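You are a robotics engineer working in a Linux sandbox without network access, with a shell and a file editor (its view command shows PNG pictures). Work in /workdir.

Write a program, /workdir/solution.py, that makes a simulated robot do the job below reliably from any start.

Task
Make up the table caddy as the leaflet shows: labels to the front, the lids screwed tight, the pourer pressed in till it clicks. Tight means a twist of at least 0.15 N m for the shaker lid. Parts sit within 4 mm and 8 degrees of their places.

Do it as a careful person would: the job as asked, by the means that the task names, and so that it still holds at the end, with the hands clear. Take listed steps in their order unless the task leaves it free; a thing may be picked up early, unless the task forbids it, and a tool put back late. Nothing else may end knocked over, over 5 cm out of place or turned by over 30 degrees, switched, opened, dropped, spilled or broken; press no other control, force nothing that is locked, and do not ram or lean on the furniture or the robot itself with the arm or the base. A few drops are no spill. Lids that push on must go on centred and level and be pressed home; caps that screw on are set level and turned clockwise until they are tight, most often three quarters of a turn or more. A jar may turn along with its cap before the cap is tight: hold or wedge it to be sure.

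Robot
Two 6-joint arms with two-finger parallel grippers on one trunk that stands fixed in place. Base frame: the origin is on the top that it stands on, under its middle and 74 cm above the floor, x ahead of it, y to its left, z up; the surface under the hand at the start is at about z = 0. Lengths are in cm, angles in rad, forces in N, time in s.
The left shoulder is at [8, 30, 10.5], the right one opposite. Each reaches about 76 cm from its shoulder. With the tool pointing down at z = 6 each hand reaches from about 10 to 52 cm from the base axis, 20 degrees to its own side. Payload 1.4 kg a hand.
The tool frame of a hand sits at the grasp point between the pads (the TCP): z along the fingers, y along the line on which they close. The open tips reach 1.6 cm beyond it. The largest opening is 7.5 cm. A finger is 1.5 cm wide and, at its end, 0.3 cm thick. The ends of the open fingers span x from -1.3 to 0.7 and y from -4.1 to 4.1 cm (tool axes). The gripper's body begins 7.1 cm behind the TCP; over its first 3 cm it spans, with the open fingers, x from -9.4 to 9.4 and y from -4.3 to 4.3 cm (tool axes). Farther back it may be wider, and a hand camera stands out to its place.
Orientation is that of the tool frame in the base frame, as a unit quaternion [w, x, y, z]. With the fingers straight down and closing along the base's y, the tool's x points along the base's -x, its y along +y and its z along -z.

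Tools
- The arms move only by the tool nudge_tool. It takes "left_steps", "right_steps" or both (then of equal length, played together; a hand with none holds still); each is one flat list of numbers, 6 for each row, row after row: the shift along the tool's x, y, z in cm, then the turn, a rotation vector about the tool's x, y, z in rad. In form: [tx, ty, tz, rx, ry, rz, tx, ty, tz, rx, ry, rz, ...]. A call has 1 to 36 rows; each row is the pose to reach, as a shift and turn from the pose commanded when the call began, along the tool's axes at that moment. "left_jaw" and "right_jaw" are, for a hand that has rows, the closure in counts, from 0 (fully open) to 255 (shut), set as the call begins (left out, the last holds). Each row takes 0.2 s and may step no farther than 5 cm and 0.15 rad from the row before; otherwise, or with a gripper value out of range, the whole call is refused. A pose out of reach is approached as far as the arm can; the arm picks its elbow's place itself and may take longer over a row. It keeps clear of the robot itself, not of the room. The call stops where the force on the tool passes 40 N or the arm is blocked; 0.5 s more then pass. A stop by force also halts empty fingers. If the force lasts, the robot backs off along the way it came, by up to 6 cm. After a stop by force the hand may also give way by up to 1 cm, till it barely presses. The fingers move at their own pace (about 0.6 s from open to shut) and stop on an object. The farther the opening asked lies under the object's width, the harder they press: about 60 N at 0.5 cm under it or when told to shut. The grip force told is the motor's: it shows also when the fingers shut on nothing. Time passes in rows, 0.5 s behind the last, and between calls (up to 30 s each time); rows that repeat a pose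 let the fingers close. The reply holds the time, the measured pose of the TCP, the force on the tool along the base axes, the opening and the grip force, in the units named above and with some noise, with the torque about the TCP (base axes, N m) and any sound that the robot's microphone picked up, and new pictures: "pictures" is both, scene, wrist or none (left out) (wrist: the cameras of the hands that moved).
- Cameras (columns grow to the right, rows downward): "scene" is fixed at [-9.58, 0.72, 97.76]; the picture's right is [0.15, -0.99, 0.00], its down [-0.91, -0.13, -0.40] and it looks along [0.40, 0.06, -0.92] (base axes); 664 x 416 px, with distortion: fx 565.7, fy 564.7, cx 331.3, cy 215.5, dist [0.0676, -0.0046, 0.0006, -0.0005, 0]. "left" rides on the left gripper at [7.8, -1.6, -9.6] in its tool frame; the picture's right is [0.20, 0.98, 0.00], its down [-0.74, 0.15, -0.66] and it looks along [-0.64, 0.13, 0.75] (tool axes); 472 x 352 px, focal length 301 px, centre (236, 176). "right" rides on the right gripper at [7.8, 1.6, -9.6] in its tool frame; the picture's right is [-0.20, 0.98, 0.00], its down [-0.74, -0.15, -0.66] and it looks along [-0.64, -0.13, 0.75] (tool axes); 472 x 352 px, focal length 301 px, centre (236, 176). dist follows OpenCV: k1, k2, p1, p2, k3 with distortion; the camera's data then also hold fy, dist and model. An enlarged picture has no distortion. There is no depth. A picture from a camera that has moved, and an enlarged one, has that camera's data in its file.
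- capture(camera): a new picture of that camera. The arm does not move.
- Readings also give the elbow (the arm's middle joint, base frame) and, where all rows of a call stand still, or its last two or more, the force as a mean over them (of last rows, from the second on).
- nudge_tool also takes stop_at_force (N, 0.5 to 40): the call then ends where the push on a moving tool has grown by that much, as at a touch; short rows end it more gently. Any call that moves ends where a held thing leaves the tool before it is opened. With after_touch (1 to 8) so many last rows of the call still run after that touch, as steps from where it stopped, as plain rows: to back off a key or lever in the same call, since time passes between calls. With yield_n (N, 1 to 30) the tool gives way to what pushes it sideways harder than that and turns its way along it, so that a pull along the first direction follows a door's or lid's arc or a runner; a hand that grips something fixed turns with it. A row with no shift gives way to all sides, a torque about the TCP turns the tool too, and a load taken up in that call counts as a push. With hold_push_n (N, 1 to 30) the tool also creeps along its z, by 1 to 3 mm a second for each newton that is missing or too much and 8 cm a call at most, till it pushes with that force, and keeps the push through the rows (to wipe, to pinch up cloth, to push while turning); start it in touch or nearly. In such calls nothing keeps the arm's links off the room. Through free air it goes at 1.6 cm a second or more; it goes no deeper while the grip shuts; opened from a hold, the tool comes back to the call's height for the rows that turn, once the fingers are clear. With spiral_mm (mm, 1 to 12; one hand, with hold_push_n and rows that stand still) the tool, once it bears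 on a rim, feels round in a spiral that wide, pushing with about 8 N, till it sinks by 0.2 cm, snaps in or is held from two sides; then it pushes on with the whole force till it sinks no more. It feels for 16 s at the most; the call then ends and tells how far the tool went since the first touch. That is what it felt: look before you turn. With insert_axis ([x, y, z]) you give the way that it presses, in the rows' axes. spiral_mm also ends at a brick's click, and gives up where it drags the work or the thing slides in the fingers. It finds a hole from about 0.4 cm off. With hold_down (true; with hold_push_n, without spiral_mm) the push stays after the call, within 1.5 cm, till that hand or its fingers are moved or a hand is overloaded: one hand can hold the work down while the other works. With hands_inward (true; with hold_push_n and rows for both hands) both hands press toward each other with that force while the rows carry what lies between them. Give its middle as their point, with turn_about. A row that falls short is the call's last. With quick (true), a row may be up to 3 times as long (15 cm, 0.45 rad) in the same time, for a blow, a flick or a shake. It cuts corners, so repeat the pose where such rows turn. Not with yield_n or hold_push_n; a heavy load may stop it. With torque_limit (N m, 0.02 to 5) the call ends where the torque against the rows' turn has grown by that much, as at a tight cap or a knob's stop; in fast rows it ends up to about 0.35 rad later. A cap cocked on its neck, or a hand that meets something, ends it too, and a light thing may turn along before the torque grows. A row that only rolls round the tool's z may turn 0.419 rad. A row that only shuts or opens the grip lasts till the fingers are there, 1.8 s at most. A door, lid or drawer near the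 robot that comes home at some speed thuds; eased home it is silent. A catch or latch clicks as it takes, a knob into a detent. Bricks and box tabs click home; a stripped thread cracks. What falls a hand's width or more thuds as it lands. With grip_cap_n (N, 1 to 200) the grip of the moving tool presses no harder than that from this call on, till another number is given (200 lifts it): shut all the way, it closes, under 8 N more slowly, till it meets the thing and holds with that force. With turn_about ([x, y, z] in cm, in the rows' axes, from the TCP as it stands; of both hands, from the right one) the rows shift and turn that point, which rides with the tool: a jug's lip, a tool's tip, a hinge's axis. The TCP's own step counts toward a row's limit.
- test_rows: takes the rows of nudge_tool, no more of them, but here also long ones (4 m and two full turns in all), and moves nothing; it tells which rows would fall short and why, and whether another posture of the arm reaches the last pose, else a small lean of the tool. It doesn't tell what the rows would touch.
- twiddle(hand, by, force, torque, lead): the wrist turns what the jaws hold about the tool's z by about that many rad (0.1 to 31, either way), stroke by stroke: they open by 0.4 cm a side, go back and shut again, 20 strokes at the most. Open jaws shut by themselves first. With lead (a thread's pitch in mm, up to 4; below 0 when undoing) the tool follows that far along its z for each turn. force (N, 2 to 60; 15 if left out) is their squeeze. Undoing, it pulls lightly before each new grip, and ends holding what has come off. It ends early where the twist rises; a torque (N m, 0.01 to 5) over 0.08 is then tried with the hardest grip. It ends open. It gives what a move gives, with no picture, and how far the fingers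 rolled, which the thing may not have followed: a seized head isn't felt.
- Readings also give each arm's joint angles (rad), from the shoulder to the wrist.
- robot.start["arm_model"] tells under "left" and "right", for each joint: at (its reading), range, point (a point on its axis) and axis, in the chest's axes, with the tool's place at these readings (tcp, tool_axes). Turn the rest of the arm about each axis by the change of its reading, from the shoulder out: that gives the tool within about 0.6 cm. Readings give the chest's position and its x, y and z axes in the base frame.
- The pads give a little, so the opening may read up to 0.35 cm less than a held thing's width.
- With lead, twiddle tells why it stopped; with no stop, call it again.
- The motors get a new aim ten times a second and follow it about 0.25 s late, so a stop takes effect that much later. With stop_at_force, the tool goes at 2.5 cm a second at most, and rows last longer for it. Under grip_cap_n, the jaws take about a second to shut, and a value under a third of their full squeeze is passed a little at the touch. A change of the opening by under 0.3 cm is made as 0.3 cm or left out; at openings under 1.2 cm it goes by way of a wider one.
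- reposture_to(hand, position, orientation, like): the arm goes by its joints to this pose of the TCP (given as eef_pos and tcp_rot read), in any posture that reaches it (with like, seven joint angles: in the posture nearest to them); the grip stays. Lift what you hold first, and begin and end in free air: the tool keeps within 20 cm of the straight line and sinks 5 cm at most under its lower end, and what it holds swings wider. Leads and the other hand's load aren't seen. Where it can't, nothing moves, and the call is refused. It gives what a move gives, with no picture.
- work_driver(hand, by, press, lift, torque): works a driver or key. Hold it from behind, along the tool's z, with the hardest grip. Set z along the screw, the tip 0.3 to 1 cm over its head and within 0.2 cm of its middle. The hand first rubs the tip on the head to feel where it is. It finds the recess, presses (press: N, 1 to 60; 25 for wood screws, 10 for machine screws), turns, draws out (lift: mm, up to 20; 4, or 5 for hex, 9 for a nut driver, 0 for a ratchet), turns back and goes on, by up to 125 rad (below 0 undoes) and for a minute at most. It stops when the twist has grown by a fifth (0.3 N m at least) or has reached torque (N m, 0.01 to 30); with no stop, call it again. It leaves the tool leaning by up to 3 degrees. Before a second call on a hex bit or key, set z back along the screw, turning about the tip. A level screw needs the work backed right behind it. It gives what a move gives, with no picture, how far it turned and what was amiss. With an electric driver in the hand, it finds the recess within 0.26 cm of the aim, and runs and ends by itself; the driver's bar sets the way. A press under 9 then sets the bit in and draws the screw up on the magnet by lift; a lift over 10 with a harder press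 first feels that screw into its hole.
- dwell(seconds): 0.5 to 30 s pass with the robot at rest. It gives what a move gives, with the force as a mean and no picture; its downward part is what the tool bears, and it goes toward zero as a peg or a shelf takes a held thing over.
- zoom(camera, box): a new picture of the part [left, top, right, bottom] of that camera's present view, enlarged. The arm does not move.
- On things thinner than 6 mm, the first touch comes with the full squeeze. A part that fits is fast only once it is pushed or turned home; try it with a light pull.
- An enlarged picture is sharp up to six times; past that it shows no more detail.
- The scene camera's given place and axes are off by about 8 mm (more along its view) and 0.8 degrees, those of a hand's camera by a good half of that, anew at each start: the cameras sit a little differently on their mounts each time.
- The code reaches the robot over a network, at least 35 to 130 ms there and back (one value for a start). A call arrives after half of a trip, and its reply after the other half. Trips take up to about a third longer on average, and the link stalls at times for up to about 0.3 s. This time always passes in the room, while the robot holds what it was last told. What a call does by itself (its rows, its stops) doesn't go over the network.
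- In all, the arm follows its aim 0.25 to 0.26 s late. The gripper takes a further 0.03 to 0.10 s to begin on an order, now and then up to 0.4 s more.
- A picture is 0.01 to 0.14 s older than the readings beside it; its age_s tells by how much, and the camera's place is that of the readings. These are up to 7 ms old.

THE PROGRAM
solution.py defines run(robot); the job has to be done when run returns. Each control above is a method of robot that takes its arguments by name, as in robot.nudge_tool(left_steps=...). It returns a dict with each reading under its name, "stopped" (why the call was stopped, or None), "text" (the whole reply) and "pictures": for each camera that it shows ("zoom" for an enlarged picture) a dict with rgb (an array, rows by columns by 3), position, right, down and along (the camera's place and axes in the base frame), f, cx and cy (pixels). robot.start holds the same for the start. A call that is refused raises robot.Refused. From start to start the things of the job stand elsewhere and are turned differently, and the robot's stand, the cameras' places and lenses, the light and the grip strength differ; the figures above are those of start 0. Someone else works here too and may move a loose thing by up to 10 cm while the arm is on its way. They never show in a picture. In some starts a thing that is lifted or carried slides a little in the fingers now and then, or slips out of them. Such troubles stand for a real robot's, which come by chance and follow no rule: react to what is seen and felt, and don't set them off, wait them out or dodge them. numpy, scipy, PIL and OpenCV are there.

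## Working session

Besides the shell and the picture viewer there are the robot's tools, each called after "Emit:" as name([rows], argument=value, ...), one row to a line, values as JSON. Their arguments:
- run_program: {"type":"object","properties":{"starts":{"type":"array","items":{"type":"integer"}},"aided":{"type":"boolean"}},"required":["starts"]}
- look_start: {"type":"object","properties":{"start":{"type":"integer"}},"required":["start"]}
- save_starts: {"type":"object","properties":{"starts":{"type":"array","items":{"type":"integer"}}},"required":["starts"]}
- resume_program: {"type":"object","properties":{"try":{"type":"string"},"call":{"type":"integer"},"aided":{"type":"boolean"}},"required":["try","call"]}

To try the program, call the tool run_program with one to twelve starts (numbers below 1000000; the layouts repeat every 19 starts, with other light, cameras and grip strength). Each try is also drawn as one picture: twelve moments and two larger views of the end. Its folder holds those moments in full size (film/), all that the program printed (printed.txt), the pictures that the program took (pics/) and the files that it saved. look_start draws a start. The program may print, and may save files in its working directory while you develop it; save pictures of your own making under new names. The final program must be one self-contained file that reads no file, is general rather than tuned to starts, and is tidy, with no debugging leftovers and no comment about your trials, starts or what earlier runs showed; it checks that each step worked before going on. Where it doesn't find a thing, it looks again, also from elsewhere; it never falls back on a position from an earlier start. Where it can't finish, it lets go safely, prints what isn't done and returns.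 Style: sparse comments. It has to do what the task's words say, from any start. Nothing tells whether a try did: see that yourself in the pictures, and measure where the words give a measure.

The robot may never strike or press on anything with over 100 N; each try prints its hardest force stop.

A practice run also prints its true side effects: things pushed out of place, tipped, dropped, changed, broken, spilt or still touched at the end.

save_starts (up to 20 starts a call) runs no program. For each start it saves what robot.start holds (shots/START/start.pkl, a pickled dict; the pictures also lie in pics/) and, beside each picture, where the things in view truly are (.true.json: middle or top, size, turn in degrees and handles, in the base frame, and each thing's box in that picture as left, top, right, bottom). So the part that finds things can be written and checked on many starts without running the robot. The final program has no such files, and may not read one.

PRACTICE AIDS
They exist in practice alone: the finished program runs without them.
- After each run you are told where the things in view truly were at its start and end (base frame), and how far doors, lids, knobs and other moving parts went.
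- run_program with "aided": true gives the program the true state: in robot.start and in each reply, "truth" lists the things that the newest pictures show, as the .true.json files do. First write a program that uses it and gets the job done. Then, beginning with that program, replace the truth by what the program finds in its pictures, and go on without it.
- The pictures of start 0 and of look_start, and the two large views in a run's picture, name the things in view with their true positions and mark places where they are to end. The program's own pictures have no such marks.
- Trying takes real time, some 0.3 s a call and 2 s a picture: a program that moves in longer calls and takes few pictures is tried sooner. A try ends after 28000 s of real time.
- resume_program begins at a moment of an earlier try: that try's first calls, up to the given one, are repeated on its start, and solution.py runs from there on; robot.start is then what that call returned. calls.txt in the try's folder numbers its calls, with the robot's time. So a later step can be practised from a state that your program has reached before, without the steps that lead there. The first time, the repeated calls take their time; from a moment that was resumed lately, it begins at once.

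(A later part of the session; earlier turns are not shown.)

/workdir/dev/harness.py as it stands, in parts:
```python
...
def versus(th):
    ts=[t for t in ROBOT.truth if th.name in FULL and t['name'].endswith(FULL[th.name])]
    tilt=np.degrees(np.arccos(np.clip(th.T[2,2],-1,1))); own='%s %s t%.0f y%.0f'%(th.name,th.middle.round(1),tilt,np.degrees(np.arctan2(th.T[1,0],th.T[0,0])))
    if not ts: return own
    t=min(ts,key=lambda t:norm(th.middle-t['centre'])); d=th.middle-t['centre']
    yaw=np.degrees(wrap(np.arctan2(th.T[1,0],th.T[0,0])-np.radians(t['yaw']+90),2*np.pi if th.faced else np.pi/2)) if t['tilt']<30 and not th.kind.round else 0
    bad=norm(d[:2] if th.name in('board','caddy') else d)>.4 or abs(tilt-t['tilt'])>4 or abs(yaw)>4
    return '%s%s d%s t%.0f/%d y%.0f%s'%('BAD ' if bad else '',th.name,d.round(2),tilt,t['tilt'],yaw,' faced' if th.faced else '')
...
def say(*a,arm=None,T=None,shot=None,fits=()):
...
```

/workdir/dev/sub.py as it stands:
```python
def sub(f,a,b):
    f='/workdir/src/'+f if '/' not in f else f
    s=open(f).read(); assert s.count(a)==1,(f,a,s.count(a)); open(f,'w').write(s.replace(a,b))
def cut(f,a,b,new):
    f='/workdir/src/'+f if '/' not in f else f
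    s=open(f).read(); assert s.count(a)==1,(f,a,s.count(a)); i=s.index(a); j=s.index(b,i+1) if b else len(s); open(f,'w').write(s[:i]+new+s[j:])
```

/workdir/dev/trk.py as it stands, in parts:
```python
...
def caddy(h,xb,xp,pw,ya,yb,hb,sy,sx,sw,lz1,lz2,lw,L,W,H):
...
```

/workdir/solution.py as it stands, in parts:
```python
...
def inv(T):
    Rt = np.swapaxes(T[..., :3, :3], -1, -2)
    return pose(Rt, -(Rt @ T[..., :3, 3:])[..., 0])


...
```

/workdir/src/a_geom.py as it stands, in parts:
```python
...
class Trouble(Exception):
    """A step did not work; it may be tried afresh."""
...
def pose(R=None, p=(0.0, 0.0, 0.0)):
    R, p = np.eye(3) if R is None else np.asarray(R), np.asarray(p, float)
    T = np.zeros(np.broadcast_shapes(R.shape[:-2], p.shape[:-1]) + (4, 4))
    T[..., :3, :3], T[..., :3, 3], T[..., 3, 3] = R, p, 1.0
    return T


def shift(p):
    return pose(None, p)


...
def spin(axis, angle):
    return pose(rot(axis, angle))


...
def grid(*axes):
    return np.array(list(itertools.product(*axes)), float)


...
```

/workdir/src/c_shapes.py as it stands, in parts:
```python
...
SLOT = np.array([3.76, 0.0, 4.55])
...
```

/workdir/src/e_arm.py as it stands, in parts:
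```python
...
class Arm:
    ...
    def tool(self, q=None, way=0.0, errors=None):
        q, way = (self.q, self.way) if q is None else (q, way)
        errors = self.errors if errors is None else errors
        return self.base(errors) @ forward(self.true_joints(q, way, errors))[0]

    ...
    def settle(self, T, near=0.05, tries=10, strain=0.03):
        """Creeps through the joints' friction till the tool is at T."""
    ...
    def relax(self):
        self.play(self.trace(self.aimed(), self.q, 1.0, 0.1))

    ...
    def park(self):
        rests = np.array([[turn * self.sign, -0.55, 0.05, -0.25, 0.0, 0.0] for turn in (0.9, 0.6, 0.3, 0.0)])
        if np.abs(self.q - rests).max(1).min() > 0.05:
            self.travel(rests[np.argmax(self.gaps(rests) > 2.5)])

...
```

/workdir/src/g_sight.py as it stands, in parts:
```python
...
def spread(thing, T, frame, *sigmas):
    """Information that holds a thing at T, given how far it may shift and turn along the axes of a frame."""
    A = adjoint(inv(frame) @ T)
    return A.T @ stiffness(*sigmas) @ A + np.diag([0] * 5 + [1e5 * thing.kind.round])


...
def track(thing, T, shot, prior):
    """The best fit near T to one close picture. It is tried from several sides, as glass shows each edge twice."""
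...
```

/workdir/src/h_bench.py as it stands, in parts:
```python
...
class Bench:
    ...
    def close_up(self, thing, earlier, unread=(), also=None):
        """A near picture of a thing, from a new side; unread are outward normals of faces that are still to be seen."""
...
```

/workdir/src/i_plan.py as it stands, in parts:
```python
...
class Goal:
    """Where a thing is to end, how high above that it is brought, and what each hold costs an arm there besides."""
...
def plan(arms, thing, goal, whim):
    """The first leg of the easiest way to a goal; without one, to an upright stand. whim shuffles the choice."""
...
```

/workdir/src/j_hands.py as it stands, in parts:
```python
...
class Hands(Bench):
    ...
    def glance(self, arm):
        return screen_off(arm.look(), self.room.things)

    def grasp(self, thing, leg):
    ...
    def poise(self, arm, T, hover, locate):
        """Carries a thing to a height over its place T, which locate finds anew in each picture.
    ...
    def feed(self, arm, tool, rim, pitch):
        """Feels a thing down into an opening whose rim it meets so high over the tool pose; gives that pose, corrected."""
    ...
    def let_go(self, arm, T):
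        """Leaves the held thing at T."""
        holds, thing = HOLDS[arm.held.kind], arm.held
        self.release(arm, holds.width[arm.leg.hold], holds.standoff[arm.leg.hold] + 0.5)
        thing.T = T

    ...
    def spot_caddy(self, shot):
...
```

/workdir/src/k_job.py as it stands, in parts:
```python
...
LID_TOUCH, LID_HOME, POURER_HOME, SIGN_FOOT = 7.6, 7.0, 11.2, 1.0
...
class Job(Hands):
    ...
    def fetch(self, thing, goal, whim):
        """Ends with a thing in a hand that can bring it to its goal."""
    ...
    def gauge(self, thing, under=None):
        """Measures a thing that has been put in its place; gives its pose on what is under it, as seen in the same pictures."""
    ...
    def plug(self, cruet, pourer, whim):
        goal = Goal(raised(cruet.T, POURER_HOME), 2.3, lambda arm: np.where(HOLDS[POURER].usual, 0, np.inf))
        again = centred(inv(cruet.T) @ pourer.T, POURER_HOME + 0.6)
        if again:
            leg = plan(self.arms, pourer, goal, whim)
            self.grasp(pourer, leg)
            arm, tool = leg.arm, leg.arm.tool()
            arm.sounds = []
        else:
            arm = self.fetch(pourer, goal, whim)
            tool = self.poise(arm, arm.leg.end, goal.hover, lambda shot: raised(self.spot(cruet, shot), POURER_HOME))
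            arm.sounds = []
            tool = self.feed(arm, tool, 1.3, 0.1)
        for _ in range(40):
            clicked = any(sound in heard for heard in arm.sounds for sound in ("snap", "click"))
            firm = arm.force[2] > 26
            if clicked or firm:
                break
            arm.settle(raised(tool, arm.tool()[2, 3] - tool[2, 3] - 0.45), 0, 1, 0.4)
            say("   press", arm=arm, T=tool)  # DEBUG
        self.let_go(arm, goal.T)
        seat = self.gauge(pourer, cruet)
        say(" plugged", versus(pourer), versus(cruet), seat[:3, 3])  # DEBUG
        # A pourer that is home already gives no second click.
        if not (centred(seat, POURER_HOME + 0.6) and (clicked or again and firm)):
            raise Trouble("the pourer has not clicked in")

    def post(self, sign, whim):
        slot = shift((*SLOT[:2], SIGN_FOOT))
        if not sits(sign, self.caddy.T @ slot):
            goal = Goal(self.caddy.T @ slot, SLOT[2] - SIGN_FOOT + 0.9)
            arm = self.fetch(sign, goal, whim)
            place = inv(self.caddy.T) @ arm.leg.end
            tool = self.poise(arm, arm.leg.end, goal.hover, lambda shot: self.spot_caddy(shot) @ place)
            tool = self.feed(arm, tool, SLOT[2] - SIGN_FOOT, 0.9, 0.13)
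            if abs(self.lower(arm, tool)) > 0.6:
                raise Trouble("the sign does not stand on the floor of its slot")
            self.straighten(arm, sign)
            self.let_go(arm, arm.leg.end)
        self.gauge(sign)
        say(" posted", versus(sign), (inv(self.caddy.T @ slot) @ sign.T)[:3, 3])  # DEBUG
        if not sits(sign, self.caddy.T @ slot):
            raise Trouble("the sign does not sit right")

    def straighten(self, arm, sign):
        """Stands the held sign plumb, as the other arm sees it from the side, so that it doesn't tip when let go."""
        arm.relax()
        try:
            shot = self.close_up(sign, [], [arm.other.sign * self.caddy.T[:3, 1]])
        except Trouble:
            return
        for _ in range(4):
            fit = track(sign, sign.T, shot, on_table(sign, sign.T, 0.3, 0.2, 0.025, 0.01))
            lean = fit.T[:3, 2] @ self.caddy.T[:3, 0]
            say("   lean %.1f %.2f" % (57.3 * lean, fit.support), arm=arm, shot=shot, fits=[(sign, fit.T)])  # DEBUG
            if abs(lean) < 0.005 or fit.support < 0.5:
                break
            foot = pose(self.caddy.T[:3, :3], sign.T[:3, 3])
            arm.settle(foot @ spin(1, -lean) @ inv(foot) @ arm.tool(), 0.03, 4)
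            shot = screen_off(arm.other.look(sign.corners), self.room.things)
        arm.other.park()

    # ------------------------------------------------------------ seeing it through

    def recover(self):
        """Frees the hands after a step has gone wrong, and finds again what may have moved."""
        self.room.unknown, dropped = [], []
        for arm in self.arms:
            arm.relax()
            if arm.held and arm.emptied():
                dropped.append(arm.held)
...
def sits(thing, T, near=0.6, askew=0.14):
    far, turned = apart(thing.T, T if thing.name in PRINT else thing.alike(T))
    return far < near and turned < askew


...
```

```bash
cd /workdir; for r in 027_start29 027_start27 027_start32 027_start25; do echo == $r; awk '/snap 8/{f=1} f' runs/$r/lines.txt | cut -c1-200 | head -48; done
```

```text
== 027_start29
snap 8 call 831
834    measure sign 1 0.82 0.83 82 0.44 #85 sign d[ 0.25 -0.03 -0.02] t0/0 y1 faced
836    measure sign 2 0.95 0.85 167 0.68 #86 sign d[ 0.22  0.05 -0.02] t0/0 y1 faced
836  leg sign d[ 0.22  0.05 -0.02] t0/0 y1 faced right tilt -30 w5.6 cost 5.2 final
839    pregrasp 0.94 0.68 76 [-0.14 -0.19  0.01] #87 sign d[ 0.16 -0.1  -0.01] t1/0 y1 faced
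844    shut F [-0.5, 0.4, 0.2] Mz -0.01 op 5.5 err [ 0.04  0.05 -0.16] 0.1
846    hold 0.78 0.24 56 [-0.08  0.05 -0.06 -0.13  1.24  0.13] #88 sign d[ 0.17  0.06 -0.16] t2/0 y1 faced
848    hold 0.82 0.44 56 [ 0.01  0.01 -0.    0.05  0.04  0.05] #89 sign d[ 0.13 -0.02 -0.25] t0/2 y-0 faced
848    caddy 0.93 11 [ 0.01 -0.    0.    0.01  0.   -0.1 ] #90 caddy d[ 0.01 -0.16 -0.22] t0/0 y0
848    poise F [-2.4, -2.8, -2.6] Mz -0.01 op 5.5 err [-0.05 -0.01 -0.04] 0.7
858    over F [-1.0, -0.5, -1.3] Mz 0.01 op 5.5 err [-0.04 -0.05  0.2 ] 0.1
859    feed F [-2.2, -3.2, -1.4] Mz -0.01 op 5.5 err [-0.04  0.06 -0.03] 0.3
860    feed F [2.8, 3.4, 2.1] Mz -0.04 op 5.5 err [ 0.03 -0.04 -0.07] 0.4
861    feed F [2.6, 3.4, 1.2] Mz -0.03 op 5.5 err [-0.04 -0.02 -0.06] 0.2
862    lower F [1.6, 1.3, 0.5] Mz 0.0 op 5.5 err [-0.06  0.01 -0.18] 0.2
863    lower F [1.6, 2.5, 0.3] Mz -0.02 op 5.5 err [-0.02 -0.02 -0.08] 0.3
864    lower F [0.7, 1.8, -0.2] Mz -0.01 op 5.5 err [-0.06 -0.09  0.16] 0.1
865    lower F [-0.5, 0.4, 0.9] Mz -0.04 op 5.5 err [-0.04 -0.04  0.01] 0.2
866    lower F [0.3, 0.7, 0.0] Mz 0.0 op 5.5 err [-0.01 -0.04 -0.32] 0.3
867    lower F [-0.3, -0.5, -1.8] Mz -0.03 op 5.5 err [-0.02 -0.03  0.07] 0.3
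868    lower F [-2.5, -2.3, -0.4] Mz -0.02 op 5.5 err [-0.09 -0.02  0.01] 0.1
869    lower F [-0.1, 2.0, 2.1] Mz -0.01 op 5.5 err [-0.08 -0.11  0.38] 0.2
872    lean -0.8 0.65 F [0.7, 0.6, 0.0] Mz -0.02 op 5.5 #91 sign d[-0.13  0.15 -0.07] t1/2 y0 faced
876    lean -0.1 0.66 F [-1.3, -1.2, -1.0] Mz 0.01 op 5.5 #92 sign d[-0.02  0.14 -0.1 ] t0/1 y0 faced
883    gauge 0.78 #93 sign d[ 0.01  0.15 -0.11] t2/3 y-0 faced
886    gauge 0.87 #94 sign d[ 0.08 -0.   -0.18] t2/3 y0 faced
886  posted sign d[ 0.08 -0.   -0.18] t2/3 y0 faced [-0.05  0.03 -0.15]
snap 9 call 886
== 027_start27
snap 8 call 560
563    measure sign 1 0.88 0.83 85 0.72 #78 sign d[ 0.02 -0.26 -0.02] t0/0 y1 faced
565    measure sign 2 0.95 0.84 170 0.71 #79 sign d[-0.03 -0.09 -0.02] t0/0 y1 faced
565  leg sign d[-0.03 -0.09 -0.02] t0/0 y1 faced left tilt -45 w0.5 cost 2.0 final
569    pregrasp 0.70 0.21 69 [-0.21 -0.07 -0.23] #80 sign d[-0.21 -0.15 -0.26] t0/0 y0 faced
578    shut F [0.3, -0.3, -0.6] Mz 0.01 op 0.43 err [-0.05  0.04 -0.08] 0.3
580    hold 0.62 0.11 31 [ 0.08  0.03 -0.03  0.    0.13  0.03] #81 sign d[-0.09 -0.09 -0.36] t0/1 y0 faced
582    hold 0.65 0.15 30 [ 0.02  0.   -0.02  0.09  0.15 -0.11] #82 sign d[-0.05  0.04 -0.31] t1/0 y-0 faced
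582    caddy 0.74 41 [-0.12 -0.07  0.03 -0.05 -0.06  0.13] #83 caddy d[-0.23 -0.15 -0.19] t0/0 y0
582    poise F [-1.6, 0.9, -1.0] Mz -0.02 op 0.43 err [ 0.23  0.04 -0.51] 0.9
587    hold 0.63 0.09 30 [ 0.02 -0.   -0.02  0.04  0.17 -0.04] #84 sign d[-0.06  0.02 -0.24] t0/1 y0 faced
587    caddy 0.73 35 [-0.06 -0.12  0.02 -0.03  0.04 -0.28] #85 caddy d[-0.16 -0.21 -0.21] t0/0 y-0
587    poise F [-1.9, 0.5, -2.1] Mz 0.02 op 0.43 err [-0.1   0.17  0.08] 0.5
597    over F [2.4, -0.3, 1.3] Mz -0.02 op 0.43 err [ 0.05 -0.03 -0.16] 0.2
598    feed F [1.4, -1.1, 1.9] Mz -0.01 op 0.43 err [ 0.06 -0.05  0.21] 0.3
599    feed F [2.2, -0.9, 2.9] Mz 0.02 op 0.43 err [-0.08 -0.02  0.56] 1.1
600    feed F [-1.2, 0.6, 5.0] Mz 0.01 op 0.43 err [-0.08 -0.04  0.93] 1.1
611    over F [0.5, -0.2, 0.3] Mz 0.02 op 0.43 err [-0.   -0.04  0.13] 0.3
612    feed F [1.6, -1.2, 1.5] Mz -0.03 op 0.43 err [ 0.07 -0.06  0.11] 0.2
613    feed F [1.1, 1.1, 3.0] Mz -0.02 op 0.43 err [ 0.02 -0.05  0.51] 0.4
614    feed F [1.2, 1.1, 7.4] Mz -0.03 op 0.43 err [-0.03 -0.17  0.92] 1.7
625    over F [-3.7, 0.2, -1.7] Mz 0.06 op 0.43 err [0.04 0.1  0.19] 0.3
626    feed F [3.8, 0.2, 2.5] Mz -0.02 op 0.43 err [-0.1  -0.    0.11] 0.2
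627    feed F [1.9, 0.0, 5.3] Mz 0.01 op 0.43 err [ 0.05 -0.28  0.52] 1.2
628    feed F [1.1, 0.9, 7.0] Mz 0.0 op 0.43 err [ 0.01 -0.28  0.93] 1.4
639    over F [2.5, 0.0, 1.7] Mz -0.06 op 0.43 err [ 0.03 -0.05  0.21] 0.2
640    feed F [1.3, -0.9, 0.9] Mz 0.0 op 0.43 err [-0.04  0.09 -0.13] 0.3
641    feed F [0.7, -0.5, 0.7] Mz 0.01 op 0.43 err [-0.07  0.06 -0.05] 0.2
642    feed F [-0.7, 0.2, -0.4] Mz -0.01 op 0.43 err [-0.08  0.05  0.05] 0.4
643    lower F [2.0, 0.1, 0.1] Mz 0.0 op 0.43 err [-0.13  0.07 -0.23] 0.2
644    lower F [-1.8, 0.1, -0.9] Mz -0.03 op 0.43 err [-0.05  0.05  0.15] 0.3
645    lower F [-2.0, 0.2, -0.9] Mz 0.06 op 0.43 err [-0.07  0.07  0.1 ] 0.4
646    lower F [0.8, 0.4, 0.4] Mz -0.01 op 0.43 err [-0.09  0.02 -0.19] 0.2
647    lower F [0.1, 0.7, 0.0] Mz 0.0 op 0.43 err [-0.09  0.01 -0.06] 0.3
648    lower F [0.1, 1.0, 0.5] Mz 0.0 op 0.43 err [-0.09  0.02  0.17] 0.3
649    lower F [1.3, 0.7, 2.0] Mz -0.03 op 0.43 err [-0.12  0.05 -0.21] 0.1
650    lower F [-0.2, 1.7, 1.6] Mz -0.01 op 0.43 err [-0.1   0.06  0.16] 0.1
651    lower F [0.4, 2.3, 6.3] Mz -0.01 op 0.43 err [-0.1   0.02  0.54] 0.2
654    lean 1.0 0.62 F [-1.1, 0.5, 1.3] Mz 0.06 op 0.43 #86 BAD sign d[-0.32 -0.3  -0.1 ] t2/1 y0 faced
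659    lean -1.1 0.63 F [1.2, 0.5, 1.9] Mz -0.02 op 0.43 #87 sign d[-0.26 -0.27 -0.  ] t1/2 y0 faced
664    lean 0.4 0.60 F [-1.5, 0.6, -0.1] Mz 0.04 op 0.43 #88 sign d[-0.19 -0.19 -0.09] t1/1 y0 faced
669    lean -0.0 0.59 F [-0.5, 0.1, -0.4] Mz -0.04 op 0.43 #89 sign d[-0.29 -0.21 -0.04] t1/1 y0 faced
675    gauge 0.92 #90 sign d[-0.17  0.08 -0.13] t0/0 y-0 faced
677    gauge 1.01 #91 sign d[-0.19 -0.01  0.  ] t0/0 y-0 faced
677  posted sign d[-0.19 -0.01  0.  ] t0/0 y-0 faced [-0.08 -0.05  0.03]
snap 9 call 677
== 027_start32
snap 8 call 747
750    measure sign 1 0.86 0.82 82 0.64 #107 sign d[ 0.02  0.04 -0.02] t0/0 y-0 faced
752    measure sign 2 0.99 0.87 167 0.74 #108 sign d[-0.04  0.11 -0.02] t0/0 y-0 faced
752  leg sign d[-0.04  0.11 -0.02] t0/0 y-0 faced left tilt -30 w5.6 cost 6.9 final
756    pregrasp 0.92 0.69 65 [ 0.01 -0.01 -0.12] #109 sign d[ 0.    0.09 -0.14] t0/0 y-0 faced
763    shut F [0.3, 0.8, 1.0] Mz 0.01 op 5.49 err [ 0.05 -0.   -0.14] 0.2
765    hold 0.84 0.56 49 [ 0.05  0.04 -0.1   0.04  0.55 -0.19] #110 sign d[ 0.05 -0.01 -0.23] t1/0 y-0 faced
767    hold 0.84 0.58 50 [ 0.03  0.   -0.04 -0.03 -0.58 -0.11] #111 sign d[ 0.15  0.04 -0.28] t0/0 y-0 faced
767    caddy 0.90 5 [-0.07  0.   -0.01 -0.02 -0.    0.13] #112 caddy d[ 0.03  0.06 -0.24] t0/0 y0
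767    poise F [1.3, 0.3, 0.7] Mz 0.05 op 5.49 err [-0.18 -0.18 -0.2 ] 0.2
772    hold 0.84 0.57 50 [ 0.01  0.   -0.01 -0.02 -0.29 -0.02] #113 sign d[ 0.18  0.08 -0.31] t0/0 y-0 faced
772    caddy 0.90 5 [-0.05 -0.   -0.01 -0.01 -0.    0.08] #114 caddy d[ 0.05  0.06 -0.23] t0/0 y0
772    poise F [-1.5, 1.6, -2.7] Mz 0.01 op 5.49 err [-0.06  0.05 -0.15] 0.1
782    over F [1.1, -0.5, 1.4] Mz -0.01 op 5.49 err [-0.07  0.01 -0.1 ] 0.1
783    feed F [1.0, 0.0, 0.3] Mz 0.0 op 5.49 err [-0.09  0.09  0.04] 0.3
784    feed F [2.4, -1.3, 0.7] Mz 0.03 op 5.49 err [0.01 0.04 0.08] 0.0
785    feed F [-0.1, -0.7, 0.2] Mz -0.01 op 5.49 err [ 0.02  0.01 -0.09] 0.2
786    lower F [2.5, -0.5, 0.0] Mz 0.0 op 5.49 err [-0.01 -0.01 -0.2 ] 0.2
787    lower F [-2.0, 1.4, -1.9] Mz 0.02 op 5.49 err [-0.07 -0.04  0.07] 0.4
788    lower F [1.1, -0.2, 0.0] Mz -0.01 op 5.49 err [-0.03 -0.03  0.07] 0.3
789    lower F [0.5, 0.2, 0.7] Mz -0.01 op 5.49 err [-0.07  0.01 -0.08] 0.2
790    lower F [-1.3, 1.3, -1.0] Mz -0.03 op 5.49 err [-0.06 -0.01  0.15] 0.2
791    lower F [0.0, -1.1, 0.2] Mz -0.02 op 5.49 err [ 0.02 -0.03 -0.1 ] 0.4
792    lower F [0.3, -1.0, 2.2] Mz 0.01 op 5.49 err [-0.01 -0.   -0.01] 0.2
793    lower F [-1.0, -0.7, 4.0] Mz 0.04 op 5.49 err [-0.1   0.02  0.4 ] 0.5
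796    lean 0.3 0.59 F [1.8, -0.3, 0.0] Mz -0.01 op 5.49 #115 sign d[ 0.05  0.02 -0.26] t0/0 y-0 faced
799    lean 0.0 0.57 F [0.1, -0.6, 0.3] Mz -0.01 op 5.49 #116 sign d[ 0.1  -0.11 -0.24] t0/1 y-0 faced
805    gauge 0.89 #117 sign d[ 0.02 -0.01 -0.08] t1/0 y-0 faced
807    gauge 0.93 #118 sign d[ 0.07  0.03 -0.09] t1/0 y-0 faced
807  posted sign d[ 0.07  0.03 -0.09] t1/0 y-0 faced [-0.06 -0.11 -0.06]
snap 9 call 807
== 027_start25
snap 8 call 661
663    measure sign 1 0.94 0.88 76 0.81 #101 sign d[ 0.34 -0.17 -0.02] t0/3 y-0 faced
665    measure sign 2 1.00 0.89 160 0.77 #102 BAD sign d[ 0.43 -0.06 -0.02] t0/3 y-0 faced
665  leg BAD sign d[ 0.43 -0.06 -0.02] t0/3 y-0 faced right tilt -30 w5.6 cost 5.1 final
668    pregrasp 0.90 0.74 67 [-0.21 -0.11 -0.17] #103 sign d[ 0.3  -0.13 -0.19] t1/3 y-0 faced
676    shut F [-0.8, 0.0, 0.9] Mz 0.03 op 5.48 err [-0.04 -0.03  0.08] 0.2
678    hold 0.88 0.72 50 [-0.01  0.02  0.05 -0.13  2.55  0.06] #104 sign d[ 0.13 -0.14 -0.21] t3/3 y-0 faced
680    hold 0.84 0.53 49 [-0.05 -0.    0.05 -0.01  1.13  0.11] #105 sign d[ 0.1  -0.09 -0.32] t1/0 y0 faced
680    caddy 0.00 0 [0. 0. 0. 0. 0. 0.] #106 caddy d[ 0.   -0.09 -0.23] t0/0 y0
680    poise F [-0.7, -1.4, -0.5] Mz 0.02 op 5.48 err [ 0.21 -0.24 -0.22] 1.3
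685    hold 0.82 0.50 49 [-0.02 -0.    0.02 -0.01  0.61  0.1 ] #107 sign d[ 0.1  -0.1  -0.36] t0/2 y-1 faced
685    caddy 0.00 0 [0. 0. 0. 0. 0. 0.] #108 caddy d[ 0.   -0.09 -0.23] t0/0 y0
685    poise F [-0.5, -2.4, -1.2] Mz 0.0 op 5.48 err [0.03 0.04 0.18] 0.5
695    over F [0.9, 1.2, -0.1] Mz 0.0 op 5.48 err [0.02 0.07 0.  ] 0.4
696    feed F [0.3, 1.9, 2.7] Mz 0.02 op 5.48 err [0.01 0.09 0.27] 0.4
697    feed F [0.2, 1.5, 4.9] Mz 0.0 op 5.48 err [0.03 0.06 0.63] 0.9
698    feed F [-1.3, -0.1, 8.6] Mz 0.02 op 5.48 err [-0.01 -0.09  0.97] 1.6
709    over F [-1.7, -0.9, -0.8] Mz -0.02 op 5.48 err [-0.02  0.02  0.27] 0.2
710    feed F [1.3, 1.4, 1.2] Mz -0.03 op 5.48 err [0.06 0.05 0.18] 0.3
711    feed F [-0.8, 0.7, 5.3] Mz 0.0 op 5.48 err [ 0.01 -0.    0.56] 0.7
712    feed F [-1.7, 1.1, 6.2] Mz -0.03 op 5.48 err [-0.02 -0.07  0.98] 1.2
723    over F [1.2, 1.4, 0.4] Mz 0.03 op 5.48 err [ 0.04  0.05 -0.03] 0.2
724    feed F [0.9, 0.7, 1.7] Mz 0.0 op 5.48 err [0.04 0.04 0.13] 0.2
725    feed F [1.3, 1.3, 3.6] Mz 0.03 op 5.48 err [0.03 0.01 0.57] 0.4
726    feed F [-2.1, -1.4, 5.9] Mz -0.02 op 5.48 err [-0.09 -0.16  0.97] 1.3
737    over F [-0.9, -1.5, -1.2] Mz 0.01 op 5.48 err [-0.01 -0.05 -0.13] 0.2
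738    feed F [-0.4, 0.3, 0.1] Mz 0.02 op 5.48 err [ 0.   -0.    0.28] 0.2
739    feed F [-0.4, 0.6, 4.0] Mz -0.03 op 5.48 err [-0.01 -0.04  0.57] 0.9
740    feed F [-0.8, 0.9, 8.3] Mz -0.02 op 5.48 err [-0.   -0.07  0.99] 0.9
751    over F [-0.6, 0.8, -0.4] Mz 0.01 op 5.48 err [0.05 0.06 0.05] 0.2
752    feed F [0.6, 0.5, 1.0] Mz 0.02 op 5.48 err [-0.02 -0.06 -0.29] 0.3
753    feed F [1.0, 0.5, 0.3] Mz 0.0 op 5.48 err [-0.06 -0.09  0.01] 0.3
754    feed F [-1.2, 0.1, -0.6] Mz 0.01 op 5.48 err [0.02 0.   0.27] 0.2
755    lower F [-0.5, -0.1, 0.8] Mz 0.01 op 5.48 err [-0.03 -0.03  0.02] 0.1
756    lower F [1.8, 3.6, 1.9] Mz -0.01 op 5.48 err [ 0.    0.03 -0.15] 0.1
757    lower F [0.8, 0.4, -0.8] Mz 0.03 op 5.48 err [ 0.01  0.01 -0.15] 0.1
758    lower F [0.2, 1.5, 0.3] Mz -0.02 op 5.48 err [0.01 0.02 0.03] 0.1
759    lower F [-0.5, -1.2, -1.4] Mz 0.0 op 5.48 err [ 0.01 -0.02  0.07] 0.1
760    lower F [-0.4, 0.2, 0.1] Mz -0.02 op 5.48 err [0.05 0.03 0.32] 0.1
760   post:2054 < persist:2106
snap trouble761 call 760
763    hold 0.87 0.68 49 [-0.   -0.    0.    0.02 -0.05 -0.16] #109 sign d[-0.01 -0.07 -0.29] t0/2 y0 faced
763  put back 0 [ 31.31 -29.57   1.13] 0.9999069824017469
766    lower F [0.7, 0.6, 0.1] Mz -0.03 op 5.48 err [-0.06 -0.04  0.07] 0.5
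767    lower F [0.7, 1.0, 1.3] Mz -0.05 op 5.48 err [ 0.07 -0.06  0.16] 0.6
768    lower F [-0.1, -1.2, 1.4] Mz 0.06 op 5.48 err [0.18 0.05 0.26] 0.9
769    lower F [0.4, -0.4, -0.1] Mz 0.01 op 5.48 err [-0.1   0.05 -0.25] 0.6
770    lower F [0.3, 0.7, 0.1] Mz -0.01 op 5.48 err [-0.09  0.02 -0.21] 0.6
```

```bash
cd /workdir; awk '/snap 7/{f=1} /snap 8/{f=0} f' runs/027_start32/lines.txt | cut -c1-170 | grep -v "measure\|hold\|spot" | head -90; for r in 027_start27 027_start29 027_start25 024_start30 024_start31 023_start20 023_start22 023_start26; do echo == $r; grep -h "press\|!" runs/$r/lines.txt | tail -4 | cut -c1-170; done
```

```text
snap 7 call 550
554  leg pourer d[-0.03  0.19  0.03] t90/90 y0 right tilt 90 w1.7 cost 19.8 [21.99 11.59  1.23]
557    pregrasp 0.80 0.75 109 [-0.02 -0.16  0.1 ] #85 pourer d[-0.1   0.05  0.13] t90/90 y0
563    shut F [-0.3, 0.0, 0.5] Mz 0.0 op 1.37 err [ 0.02  0.02 -0.04] 0.1
567    poise F [-1.6, -3.3, -1.2] Mz -0.01 op 1.37 err [ 0.17 -0.21  0.37] 0.8
572    poise F [0.3, 1.5, 0.8] Mz -0.03 op 1.37 err [-0.02 -0.02  0.18] 1.0
574    lower F [1.4, 4.3, 0.1] Mz 0.01 op 1.37 err [-0.   -0.09 -0.07] 0.4
575    lower F [0.8, 0.0, 1.7] Mz -0.03 op 1.37 err [-0.05 -0.09  0.25] 0.2
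576    lower F [0.4, 1.2, 4.1] Mz 0.02 op 1.37 err [-0.  -0.1  0.6] 0.6
584  leg pourer d[0.01 0.08 0.03] t90/90 y0 left tilt -90 w2.5 cost 4.6 final
587    pregrasp 0.72 0.44 123 [ 0.05  0.03 -0.16] #91 pourer d[ 0.08  0.13 -0.12] t90/90 y0
594    shut F [-0.8, 0.8, -0.7] Mz 0.01 op 2.32 err [-0.03  0.    0.01] 0.2
598    poise F [-0.9, 0.2, 0.0] Mz 0.04 op 2.32 err [-0.3  -0.25  0.13] 0.8
602    poise F [1.4, -1.6, -0.5] Mz 0.04 op 2.32 err [-0.03  0.01 -0.11] 0.4
612    over F [-0.7, -0.6, 1.0] Mz -0.02 op 2.32 err [0.08 0.04 0.2 ] 0.5
613    feed F [-0.7, -0.4, 1.1] Mz 0.01 op 2.32 err [ 0.02 -0.04  0.29] 0.4
614    feed F [0.5, 1.2, 1.6] Mz 0.02 op 2.32 err [ 0.04 -0.11  0.3 ] 1.0
615    feed F [-1.9, 0.0, 3.3] Mz 0.03 op 2.34 err [ 0.12 -0.16  0.74] 2.0
626    over F [-1.6, 0.5, -0.9] Mz 0.01 op 2.34 err [ 0.04  0.02 -0.12] 0.2
627    feed F [0.5, -0.3, 0.3] Mz -0.02 op 2.34 err [0.01 0.03 0.28] 0.3
628    feed F [-0.4, -0.1, 1.0] Mz 0.01 op 2.34 err [-0.02 -0.04  0.37] 0.8
629    feed F [0.9, 0.5, -0.9] Mz -0.01 op 2.34 err [ 0.06 -0.03 -0.27] 0.2
630    press F [-0.2, 0.6, 2.3] Mz -0.01 op 2.34 err [ 0.03  0.01 -0.21] 0.4
631    press F [-0.6, 0.2, 2.7] Mz 0.0 op 2.34 err [ 0.05 -0.03 -0.22] 1.5
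632    press F [-0.8, 1.1, 3.0] Mz 0.05 op 2.34 err [ 0.06 -0.01 -0.23] 1.5
633    press F [-0.5, 1.2, 2.9] Mz 0.03 op 2.34 err [ 0.09 -0.02 -0.22] 1.4
634    press F [1.3, 1.2, 3.8] Mz -0.05 op 2.34 err [ 0.08 -0.03 -0.28] 1.0
635    press F [-0.9, 1.4, 5.8] Mz -0.02 op 2.34 err [ 0.1  -0.01 -0.29] 0.8
636    press F [-2.4, 0.6, 6.8] Mz 0.04 op 2.34 err [ 0.06 -0.02 -0.32] 1.0
637    press F [-1.6, 2.1, 7.0] Mz -0.02 op 2.34 err [ 0.08 -0.03 -0.33] 1.0
638    press F [-1.2, 2.1, 10.4] Mz -0.02 op 2.34 err [ 0.1  -0.06 -0.36] 1.1
639    press F [-2.0, 3.0, 9.2] Mz -0.06 op 2.34 err [ 0.11 -0.06 -0.39] 1.0
640    press F [-2.4, 2.4, 9.9] Mz -0.02 op 2.34 err [ 0.14 -0.07 -0.44] 1.1
641    press F [-1.8, 2.5, 11.3] Mz -0.05 op 2.34 err [ 0.1  -0.05 -0.48] 1.4
642    press F [-1.1, 2.0, 11.3] Mz -0.05 op 2.34 err [ 0.08 -0.03 -0.51] 1.3
643    press F [-2.5, 1.4, 13.1] Mz -0.01 op 2.34 err [ 0.15  0.01 -0.55] 1.0
644    press F [-2.9, 1.8, 13.7] Mz 0.0 op 2.34 err [ 0.11 -0.06 -0.56] 1.0
645   ! heard: snap
645    press F [-1.5, 3.3, 16.6] Mz -0.02 op 2.34 err [ 0.07 -0.02 -0.66] 1.0
650    gauge 0.73 #97 pourer d[ 0.17  0.04 -0.14] t1/0 y0
652    gauge 0.76 #98 pourer d[ 0.16  0.09 -0.16] t1/0 y0
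652  plugged pourer d[ 0.16  0.09 -0.16] t1/0 y0 oil d[-0.04  0.1   0.12] t1/0 y-0 faced [ 0.04 -0.   10.92]
652   plug:2043 < persist:2106
snap trouble653 call 652
657   caddy at 0.70 283 [ 0.86 -0.11  0.54] #99 BAD caddy d[ 0.8  -0.07  0.31] t2/0 y-1
660  lag [-0.01 -0.01 -0.02  0.02  0.01 -0.  ] 0.8507533438871082 0.01495996463303346
662    pregrasp 0.81 0.43 135 [-0.53  0.06 -0.05] #100 pourer d[ 0.23  0.07 -0.2 ] t1/0 y0
670    shut F [-0.1, -0.1, 0.5] Mz 0.0 op 2.36 err [ 0.01  0.05 -0.26] 0.4
671    press F [1.2, -0.1, 2.2] Mz -0.01 op 2.36 err [ 0.   -0.07 -0.06] 0.3
672    press F [0.0, -1.5, 1.2] Mz 0.03 op 2.36 err [-0.01 -0.07 -0.11] 0.5
673    press F [0.2, -0.7, 5.4] Mz 0.03 op 2.36 err [-0.07 -0.03 -0.11] 0.5
674    press F [-0.5, -1.1, 5.9] Mz 0.04 op 2.36 err [-0.03 -0.05 -0.18] 0.6
675    press F [-3.2, -4.2, 5.3] Mz 0.02 op 2.36 err [ 0.08 -0.04 -0.21] 0.6
676    press F [-2.4, -3.0, 7.2] Mz 0.04 op 2.36 err [ 0.02 -0.01 -0.19] 0.5
677    press F [-1.3, -3.1, 10.3] Mz 0.05 op 2.36 err [ 0.02  0.01 -0.23] 0.6
678    press F [-4.9, -4.6, 8.2] Mz -0.05 op 2.36 err [ 0.1  -0.02 -0.29] 0.6
679    press F [-2.1, -2.6, 13.2] Mz 0.0 op 2.36 err [ 0.03  0.09 -0.26] 0.6
680    press F [-1.9, -2.5, 12.3] Mz 0.0 op 2.36 err [ 0.06  0.09 -0.28] 0.6
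681    press F [-2.7, -2.4, 15.5] Mz -0.02 op 2.36 err [ 0.1   0.05 -0.35] 0.8
682    press F [-4.4, -4.4, 14.5] Mz 0.04 op 2.36 err [ 0.07  0.09 -0.41] 0.9
683    press F [-4.5, -4.2, 15.8] Mz 0.0 op 2.36 err [ 0.13  0.04 -0.4 ] 0.7
684    press F [-3.3, -3.0, 17.7] Mz -0.04 op 2.36 err [ 0.11  0.08 -0.42] 0.8
685    press F [-2.5, -4.2, 18.8] Mz -0.01 op 2.36 err [ 0.13  0.13 -0.41] 0.7
686    press F [-3.0, -4.9, 20.0] Mz -0.03 op 2.36 err [ 0.12  0.14 -0.47] 0.9
687    press F [-4.8, -4.6, 20.3] Mz -0.09 op 2.36 err [ 0.13  0.14 -0.53] 0.9
688    press F [-4.2, -4.1, 22.2] Mz -0.03 op 2.36 err [ 0.12  0.16 -0.54] 0.9
689    press F [-4.1, -3.8, 21.5] Mz -0.06 op 2.36 err [ 0.07  0.12 -0.81] 0.6
690    press F [-4.8, -3.8, 21.5] Mz -0.07 op 2.36 err [ 0.12  0.15 -1.04] 0.3
691    press F [-4.3, -3.3, 23.2] Mz -0.03 op 2.36 err [ 0.08  0.11 -1.24] 0.4
692    press F [-4.7, -2.4, 25.6] Mz -0.06 op 2.36 err [ 0.07  0.1  -1.29] 1.0
693    press F [-5.7, -5.6, 27.3] Mz -0.1 op 2.36 err [ 0.07  0.12 -1.32] 0.9
694    press F [-5.8, -5.7, 26.1] Mz 0.0 op 2.36 err [ 0.09  0.15 -1.36] 0.9
700    gauge 0.67 #101 pourer d[ 0.27  0.14 -0.17] t1/0 y0
703    gauge 0.77 #102 pourer d[ 0.22  0.09 -0.03] t1/0 y0
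703  plugged pourer d[ 0.22  0.09 -0.03] t1/0 y0 oil d[0.13 0.18 0.07] t0/0 y0 faced [ 0.   -0.07 11.1 ]
703   plug:2043 < persist:2106
snap trouble704 call 703
708   caddy at 0.75 218 [-0.75  0.07  0.04] #103 caddy d[ 0.09  0.05 -0.18] t0/0 y-0
711    pregrasp 0.72 0.32 135 [ 0.57  0.03 -0.2 ] #104 BAD pourer d[ 0.31  0.14 -0.23] t1/0 y0
718    shut F [0.5, -1.2, 0.9] Mz -0.04 op 2.34 err [0.18 0.   0.06] 0.3
719    press F [-0.9, 1.6, 2.1] Mz 0.0 op 2.34 err [-0.11  0.02  0.  ] 0.4
720    press F [-0.6, -0.8, 5.0] Mz -0.02 op 2.34 err [-0.1   0.06 -0.03] 0.6
721    press F [-3.5, 1.6, 4.5] Mz 0.06 op 2.34 err [ 0.   -0.03 -0.07] 0.4
722    press F [-1.5, -1.1, 7.7] Mz 0.03 op 2.34 err [ 0.01 -0.04 -0.09] 0.6
723    press F [-3.6, 0.9, 7.2] Mz 0.0 op 2.34 err [-0.02 -0.02 -0.1 ] 0.8
724    press F [-2.7, 2.2, 9.8] Mz -0.04 op 2.34 err [ 0.   -0.05 -0.14] 0.7
725    press F [-4.7, 1.7, 11.1] Mz -0.08 op 2.34 err [ 0.04 -0.06 -0.14] 0.6
726    press F [-4.2, 0.6, 14.9] Mz -0.02 op 2.34 err [ 0.04 -0.05 -0.17] 0.7
727    press F [-4.7, 2.4, 15.0] Mz -0.01 op 2.34 err [ 0.05 -0.07 -0.17] 0.6
728    press F [-6.2, 4.0, 16.2] Mz -0.05 op 2.34 err [ 0.03 -0.01 -0.23] 0.8
== 027_start27
550    press F [-3.2, -3.6, 9.0] Mz -0.05 op 2.35 err [-0.01  0.01 -0.17] 0.7
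551    press F [-3.2, -3.4, 13.9] Mz -0.01 op 2.35 err [-0.  -0.  -0.2] 0.6
552   ! heard: snap
552    press F [0.1, -0.9, 14.0] Mz 0.03 op 2.35 err [ 0.02 -0.01 -0.32] 0.5
== 027_start29
821    press F [-0.2, -0.2, 8.9] Mz 0.01 op 2.34 err [-0.06 -0.02 -0.  ] 0.3
822    press F [-0.8, -0.8, 13.3] Mz 0.02 op 2.34 err [-0.03  0.02 -0.05] 0.3
823   ! heard: snap
823    press F [0.8, 0.3, 15.0] Mz -0.06 op 2.34 err [-0.01 -0.05 -0.19] 0.5
== 027_start25
652    press F [-2.2, -1.7, 8.0] Mz 0.0 op 2.36 err [-0.06 -0.04 -0.13] 0.6
653    press F [-3.6, -2.0, 13.0] Mz -0.02 op 2.36 err [-0.02 -0.02 -0.16] 0.5
654   ! heard: snap
654    press F [-3.3, -1.6, 14.5] Mz 0.05 op 2.36 err [-0.01 -0.02 -0.26] 0.4
== 024_start30
617    press F [-0.7, -0.5, 11.2] Mz 0.02 op 2.35 err [ 0.12  0.08 -0.32] 0.6
618    press F [0.0, 1.5, 14.3] Mz -0.01 op 2.35 err [ 0.14  0.06 -0.34] 0.5
619   ! heard: snap
619    press F [0.4, 0.2, 16.4] Mz -0.01 op 2.35 err [ 0.1   0.04 -0.49] 0.9
== 024_start31
624    press F [-0.1, -0.7, 11.2] Mz 0.04 op 2.34 err [ 0.09  0.05 -0.29] 0.7
625    press F [0.6, 0.9, 12.8] Mz 0.0 op 2.34 err [ 0.08  0.04 -0.31] 0.7
626   ! heard: snap
626    press F [1.0, -0.3, 16.3] Mz 0.0 op 2.34 err [ 0.06  0.03 -0.4 ] 0.7
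== 023_start20
660    press F [-0.6, -0.7, 13.4] Mz 0.01 op 2.35 err [ 0.13  0.08 -0.28] 1.0
661    press F [-1.9, -1.5, 13.8] Mz 0.03 op 2.35 err [ 0.14  0.06 -0.33] 0.9
662   ! heard: snap
662    press F [0.6, -0.8, 16.4] Mz 0.01 op 2.35 err [ 0.12  0.04 -0.38] 0.7
== 023_start22
587    press F [-1.1, -4.1, 9.8] Mz 0.04 op 2.33 err [-0.04 -0.01 -0.15] 0.5
588    press F [-1.8, -2.5, 13.1] Mz -0.01 op 2.33 err [-0.02  0.   -0.16] 0.6
589   ! heard: snap
589    press F [-2.2, -3.4, 14.1] Mz -0.02 op 2.33 err [-0.02 -0.   -0.24] 0.5
== 023_start26
570    press F [-2.6, -1.2, 10.0] Mz -0.01 op 2.35 err [-0.03  0.   -0.16] 0.5
571    press F [-2.5, -0.7, 13.0] Mz -0.03 op 2.35 err [ 0.03 -0.01 -0.19] 0.5
572   ! heard: snap
572    press F [-1.6, -0.7, 15.1] Mz 0.05 op 2.35 err [ 0.01 -0.01 -0.3 ] 0.4
```

```bash
cd /workdir; cat > /tmp/e.py <<'EOF'
import sys; sys.path.insert(0,'dev')
from sub import *
cut('k_job.py','    def post(self, sign, whim):','    # ------------------------------------------------------------ seeing it through','''    def post(self, sign, whim):
        slot = shift((*SLOT[:2], SIGN_FOOT))
        goal = Goal(self.caddy.T @ slot, SLOT[2] - SIGN_FOOT + 0.9)
        if not sits(sign, goal.T):
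            arm = self.fetch(sign, goal, whim)
            place = inv(self.caddy.T) @ arm.leg.end
            T = self.poise(arm, arm.leg.end, goal.hover, lambda shot: self.spot_caddy(shot) @ place) @ arm.grip
            self.watch(arm)
            arm.grip = inv(arm.tool()) @ self.side_view(arm, T @ inv(place))
            self.feed(arm, T @ inv(arm.grip), SLOT[2] - SIGN_FOOT, 0.12)
            self.leave_plumb(arm)
        for tries_left in range(max(2 - whim, 0), -1, -1):
            seat = self.gauge(sign, self.caddy)
            say(" posted", versus(sign), (inv(slot) @ seat)[:3, 3], "lean %.1f" % (57.3 * seat[0, 2]))  # DEBUG
            if not sits(sign, goal.T):
                raise Trouble("the sign does not sit right")
            if abs(seat[0, 2]) < 0.028 or not tries_left:
                return
            leg = plan(self.arms, sign, goal, whim)
            self.grasp(sign, leg)
            self.watch(leg.arm)
            self.leave_plumb(leg.arm)

    def watch(self, arm):
        """Brings the other hand's camera in line with the edge of the held sign."""
        with contextlib.suppress(Trouble):
            self.close_up(arm.held, [], grid((-0.6, 0.6), [0.8 * arm.other.sign], [0]) @ self.caddy.T[:3, :3].T)

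    def side_view(self, arm, caddy):
        """The held sign's pose as the other hand sees it next to the caddy, which is taken to be at the given pose."""
        sign, shot = arm.held, self.glance(arm.other)
        shot.T = caddy @ inv(self.spot_caddy(shot)) @ shot.T
        fit = track(sign, sign.T, shot, spread(sign, sign.T, caddy, 0.2, 0.03, 0.1, 0.003, 0.03, 0.01))
        say("   side %.1f %.2f %.0f" % (57.3 * (inv(caddy) @ fit.T)[0, 2], fit.support, fit.amount), fit.T[:3, 3] - sign.T[:3, 3], arm=arm, shot=shot, fits=[(sign, fit.T)])  # DEBUG
        return fit.T if fit.support > 0.5 and fit.amount > 25 else sign.T

    def leave_plumb(self, arm):
        """Stands the held sign plumb in its slot, so that it doesn't tip, and lets it go."""
        arm.relax()
        for _ in range(4):
            lean = (inv(self.caddy.T) @ self.side_view(arm, self.caddy.T))[0, 2]
            if abs(lean) < 0.005:
                break
            foot = pose(self.caddy.T[:3, :3], arm.held.T[:3, 3])
            arm.settle(foot @ spin(1, -lean) @ inv(foot) @ arm.tool(), 0.03, 4)
        arm.other.park()
        self.let_go(arm, arm.held.T)

''')
sub('k_job.py','firm = arm.force[2] > 26','firm = arm.force[2] > 22')
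EOF
python /tmp/e.py; python dev/build.py dev/loud0.py dev/harness.py; python -c "import solution" && echo ok; cat dev/loud0.py dev/loud1.py; cat dev/build.py
```

```text
ok
LOUD=0
LOUD=1
import sys,glob,re
# build.py [extra files...]: joins src/*.py (and the extras) into solution.py
parts=[open(f).read() for f in sorted(glob.glob('/workdir/src/*.py'))+sys.argv[1:]]
imports=[]; out=[]
for i,p in enumerate(parts):
    lines=[l for l in p.split('\n') if not l.endswith('# BUILD') and (sys.argv[1:] or not l.endswith('# DEBUG'))]
    if 0<i<len(parts)-len(sys.argv[1:]):
        imports+=[l for l in lines if re.match(r'(from|import) ',l)]; lines=[l for l in lines if not re.match(r'(from|import) ',l)]
    out.append('\n'.join(lines).strip('\n'))
a='from scipy.spatial.transform import Rotation'
out[0]=out[0].replace(a,'\n'.join(sorted(set(imports+[a]))))
open('/workdir/solution.py','w').write('\n\n\n'.join(out)+'\n')
```

```bash
cd /workdir; cat > /tmp/e.py <<'EOF'
import sys; sys.path.insert(0,'dev')
from sub import *
sub('k_job.py','''        arm.other.park()
        self.let_go(arm, arm.held.T)''','''        self.let_go(arm, arm.held.T)''')
EOF
python /tmp/e.py; python dev/build.py dev/loud0.py dev/harness.py; python -c "import solution" && echo ok
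```

```text
ok
```

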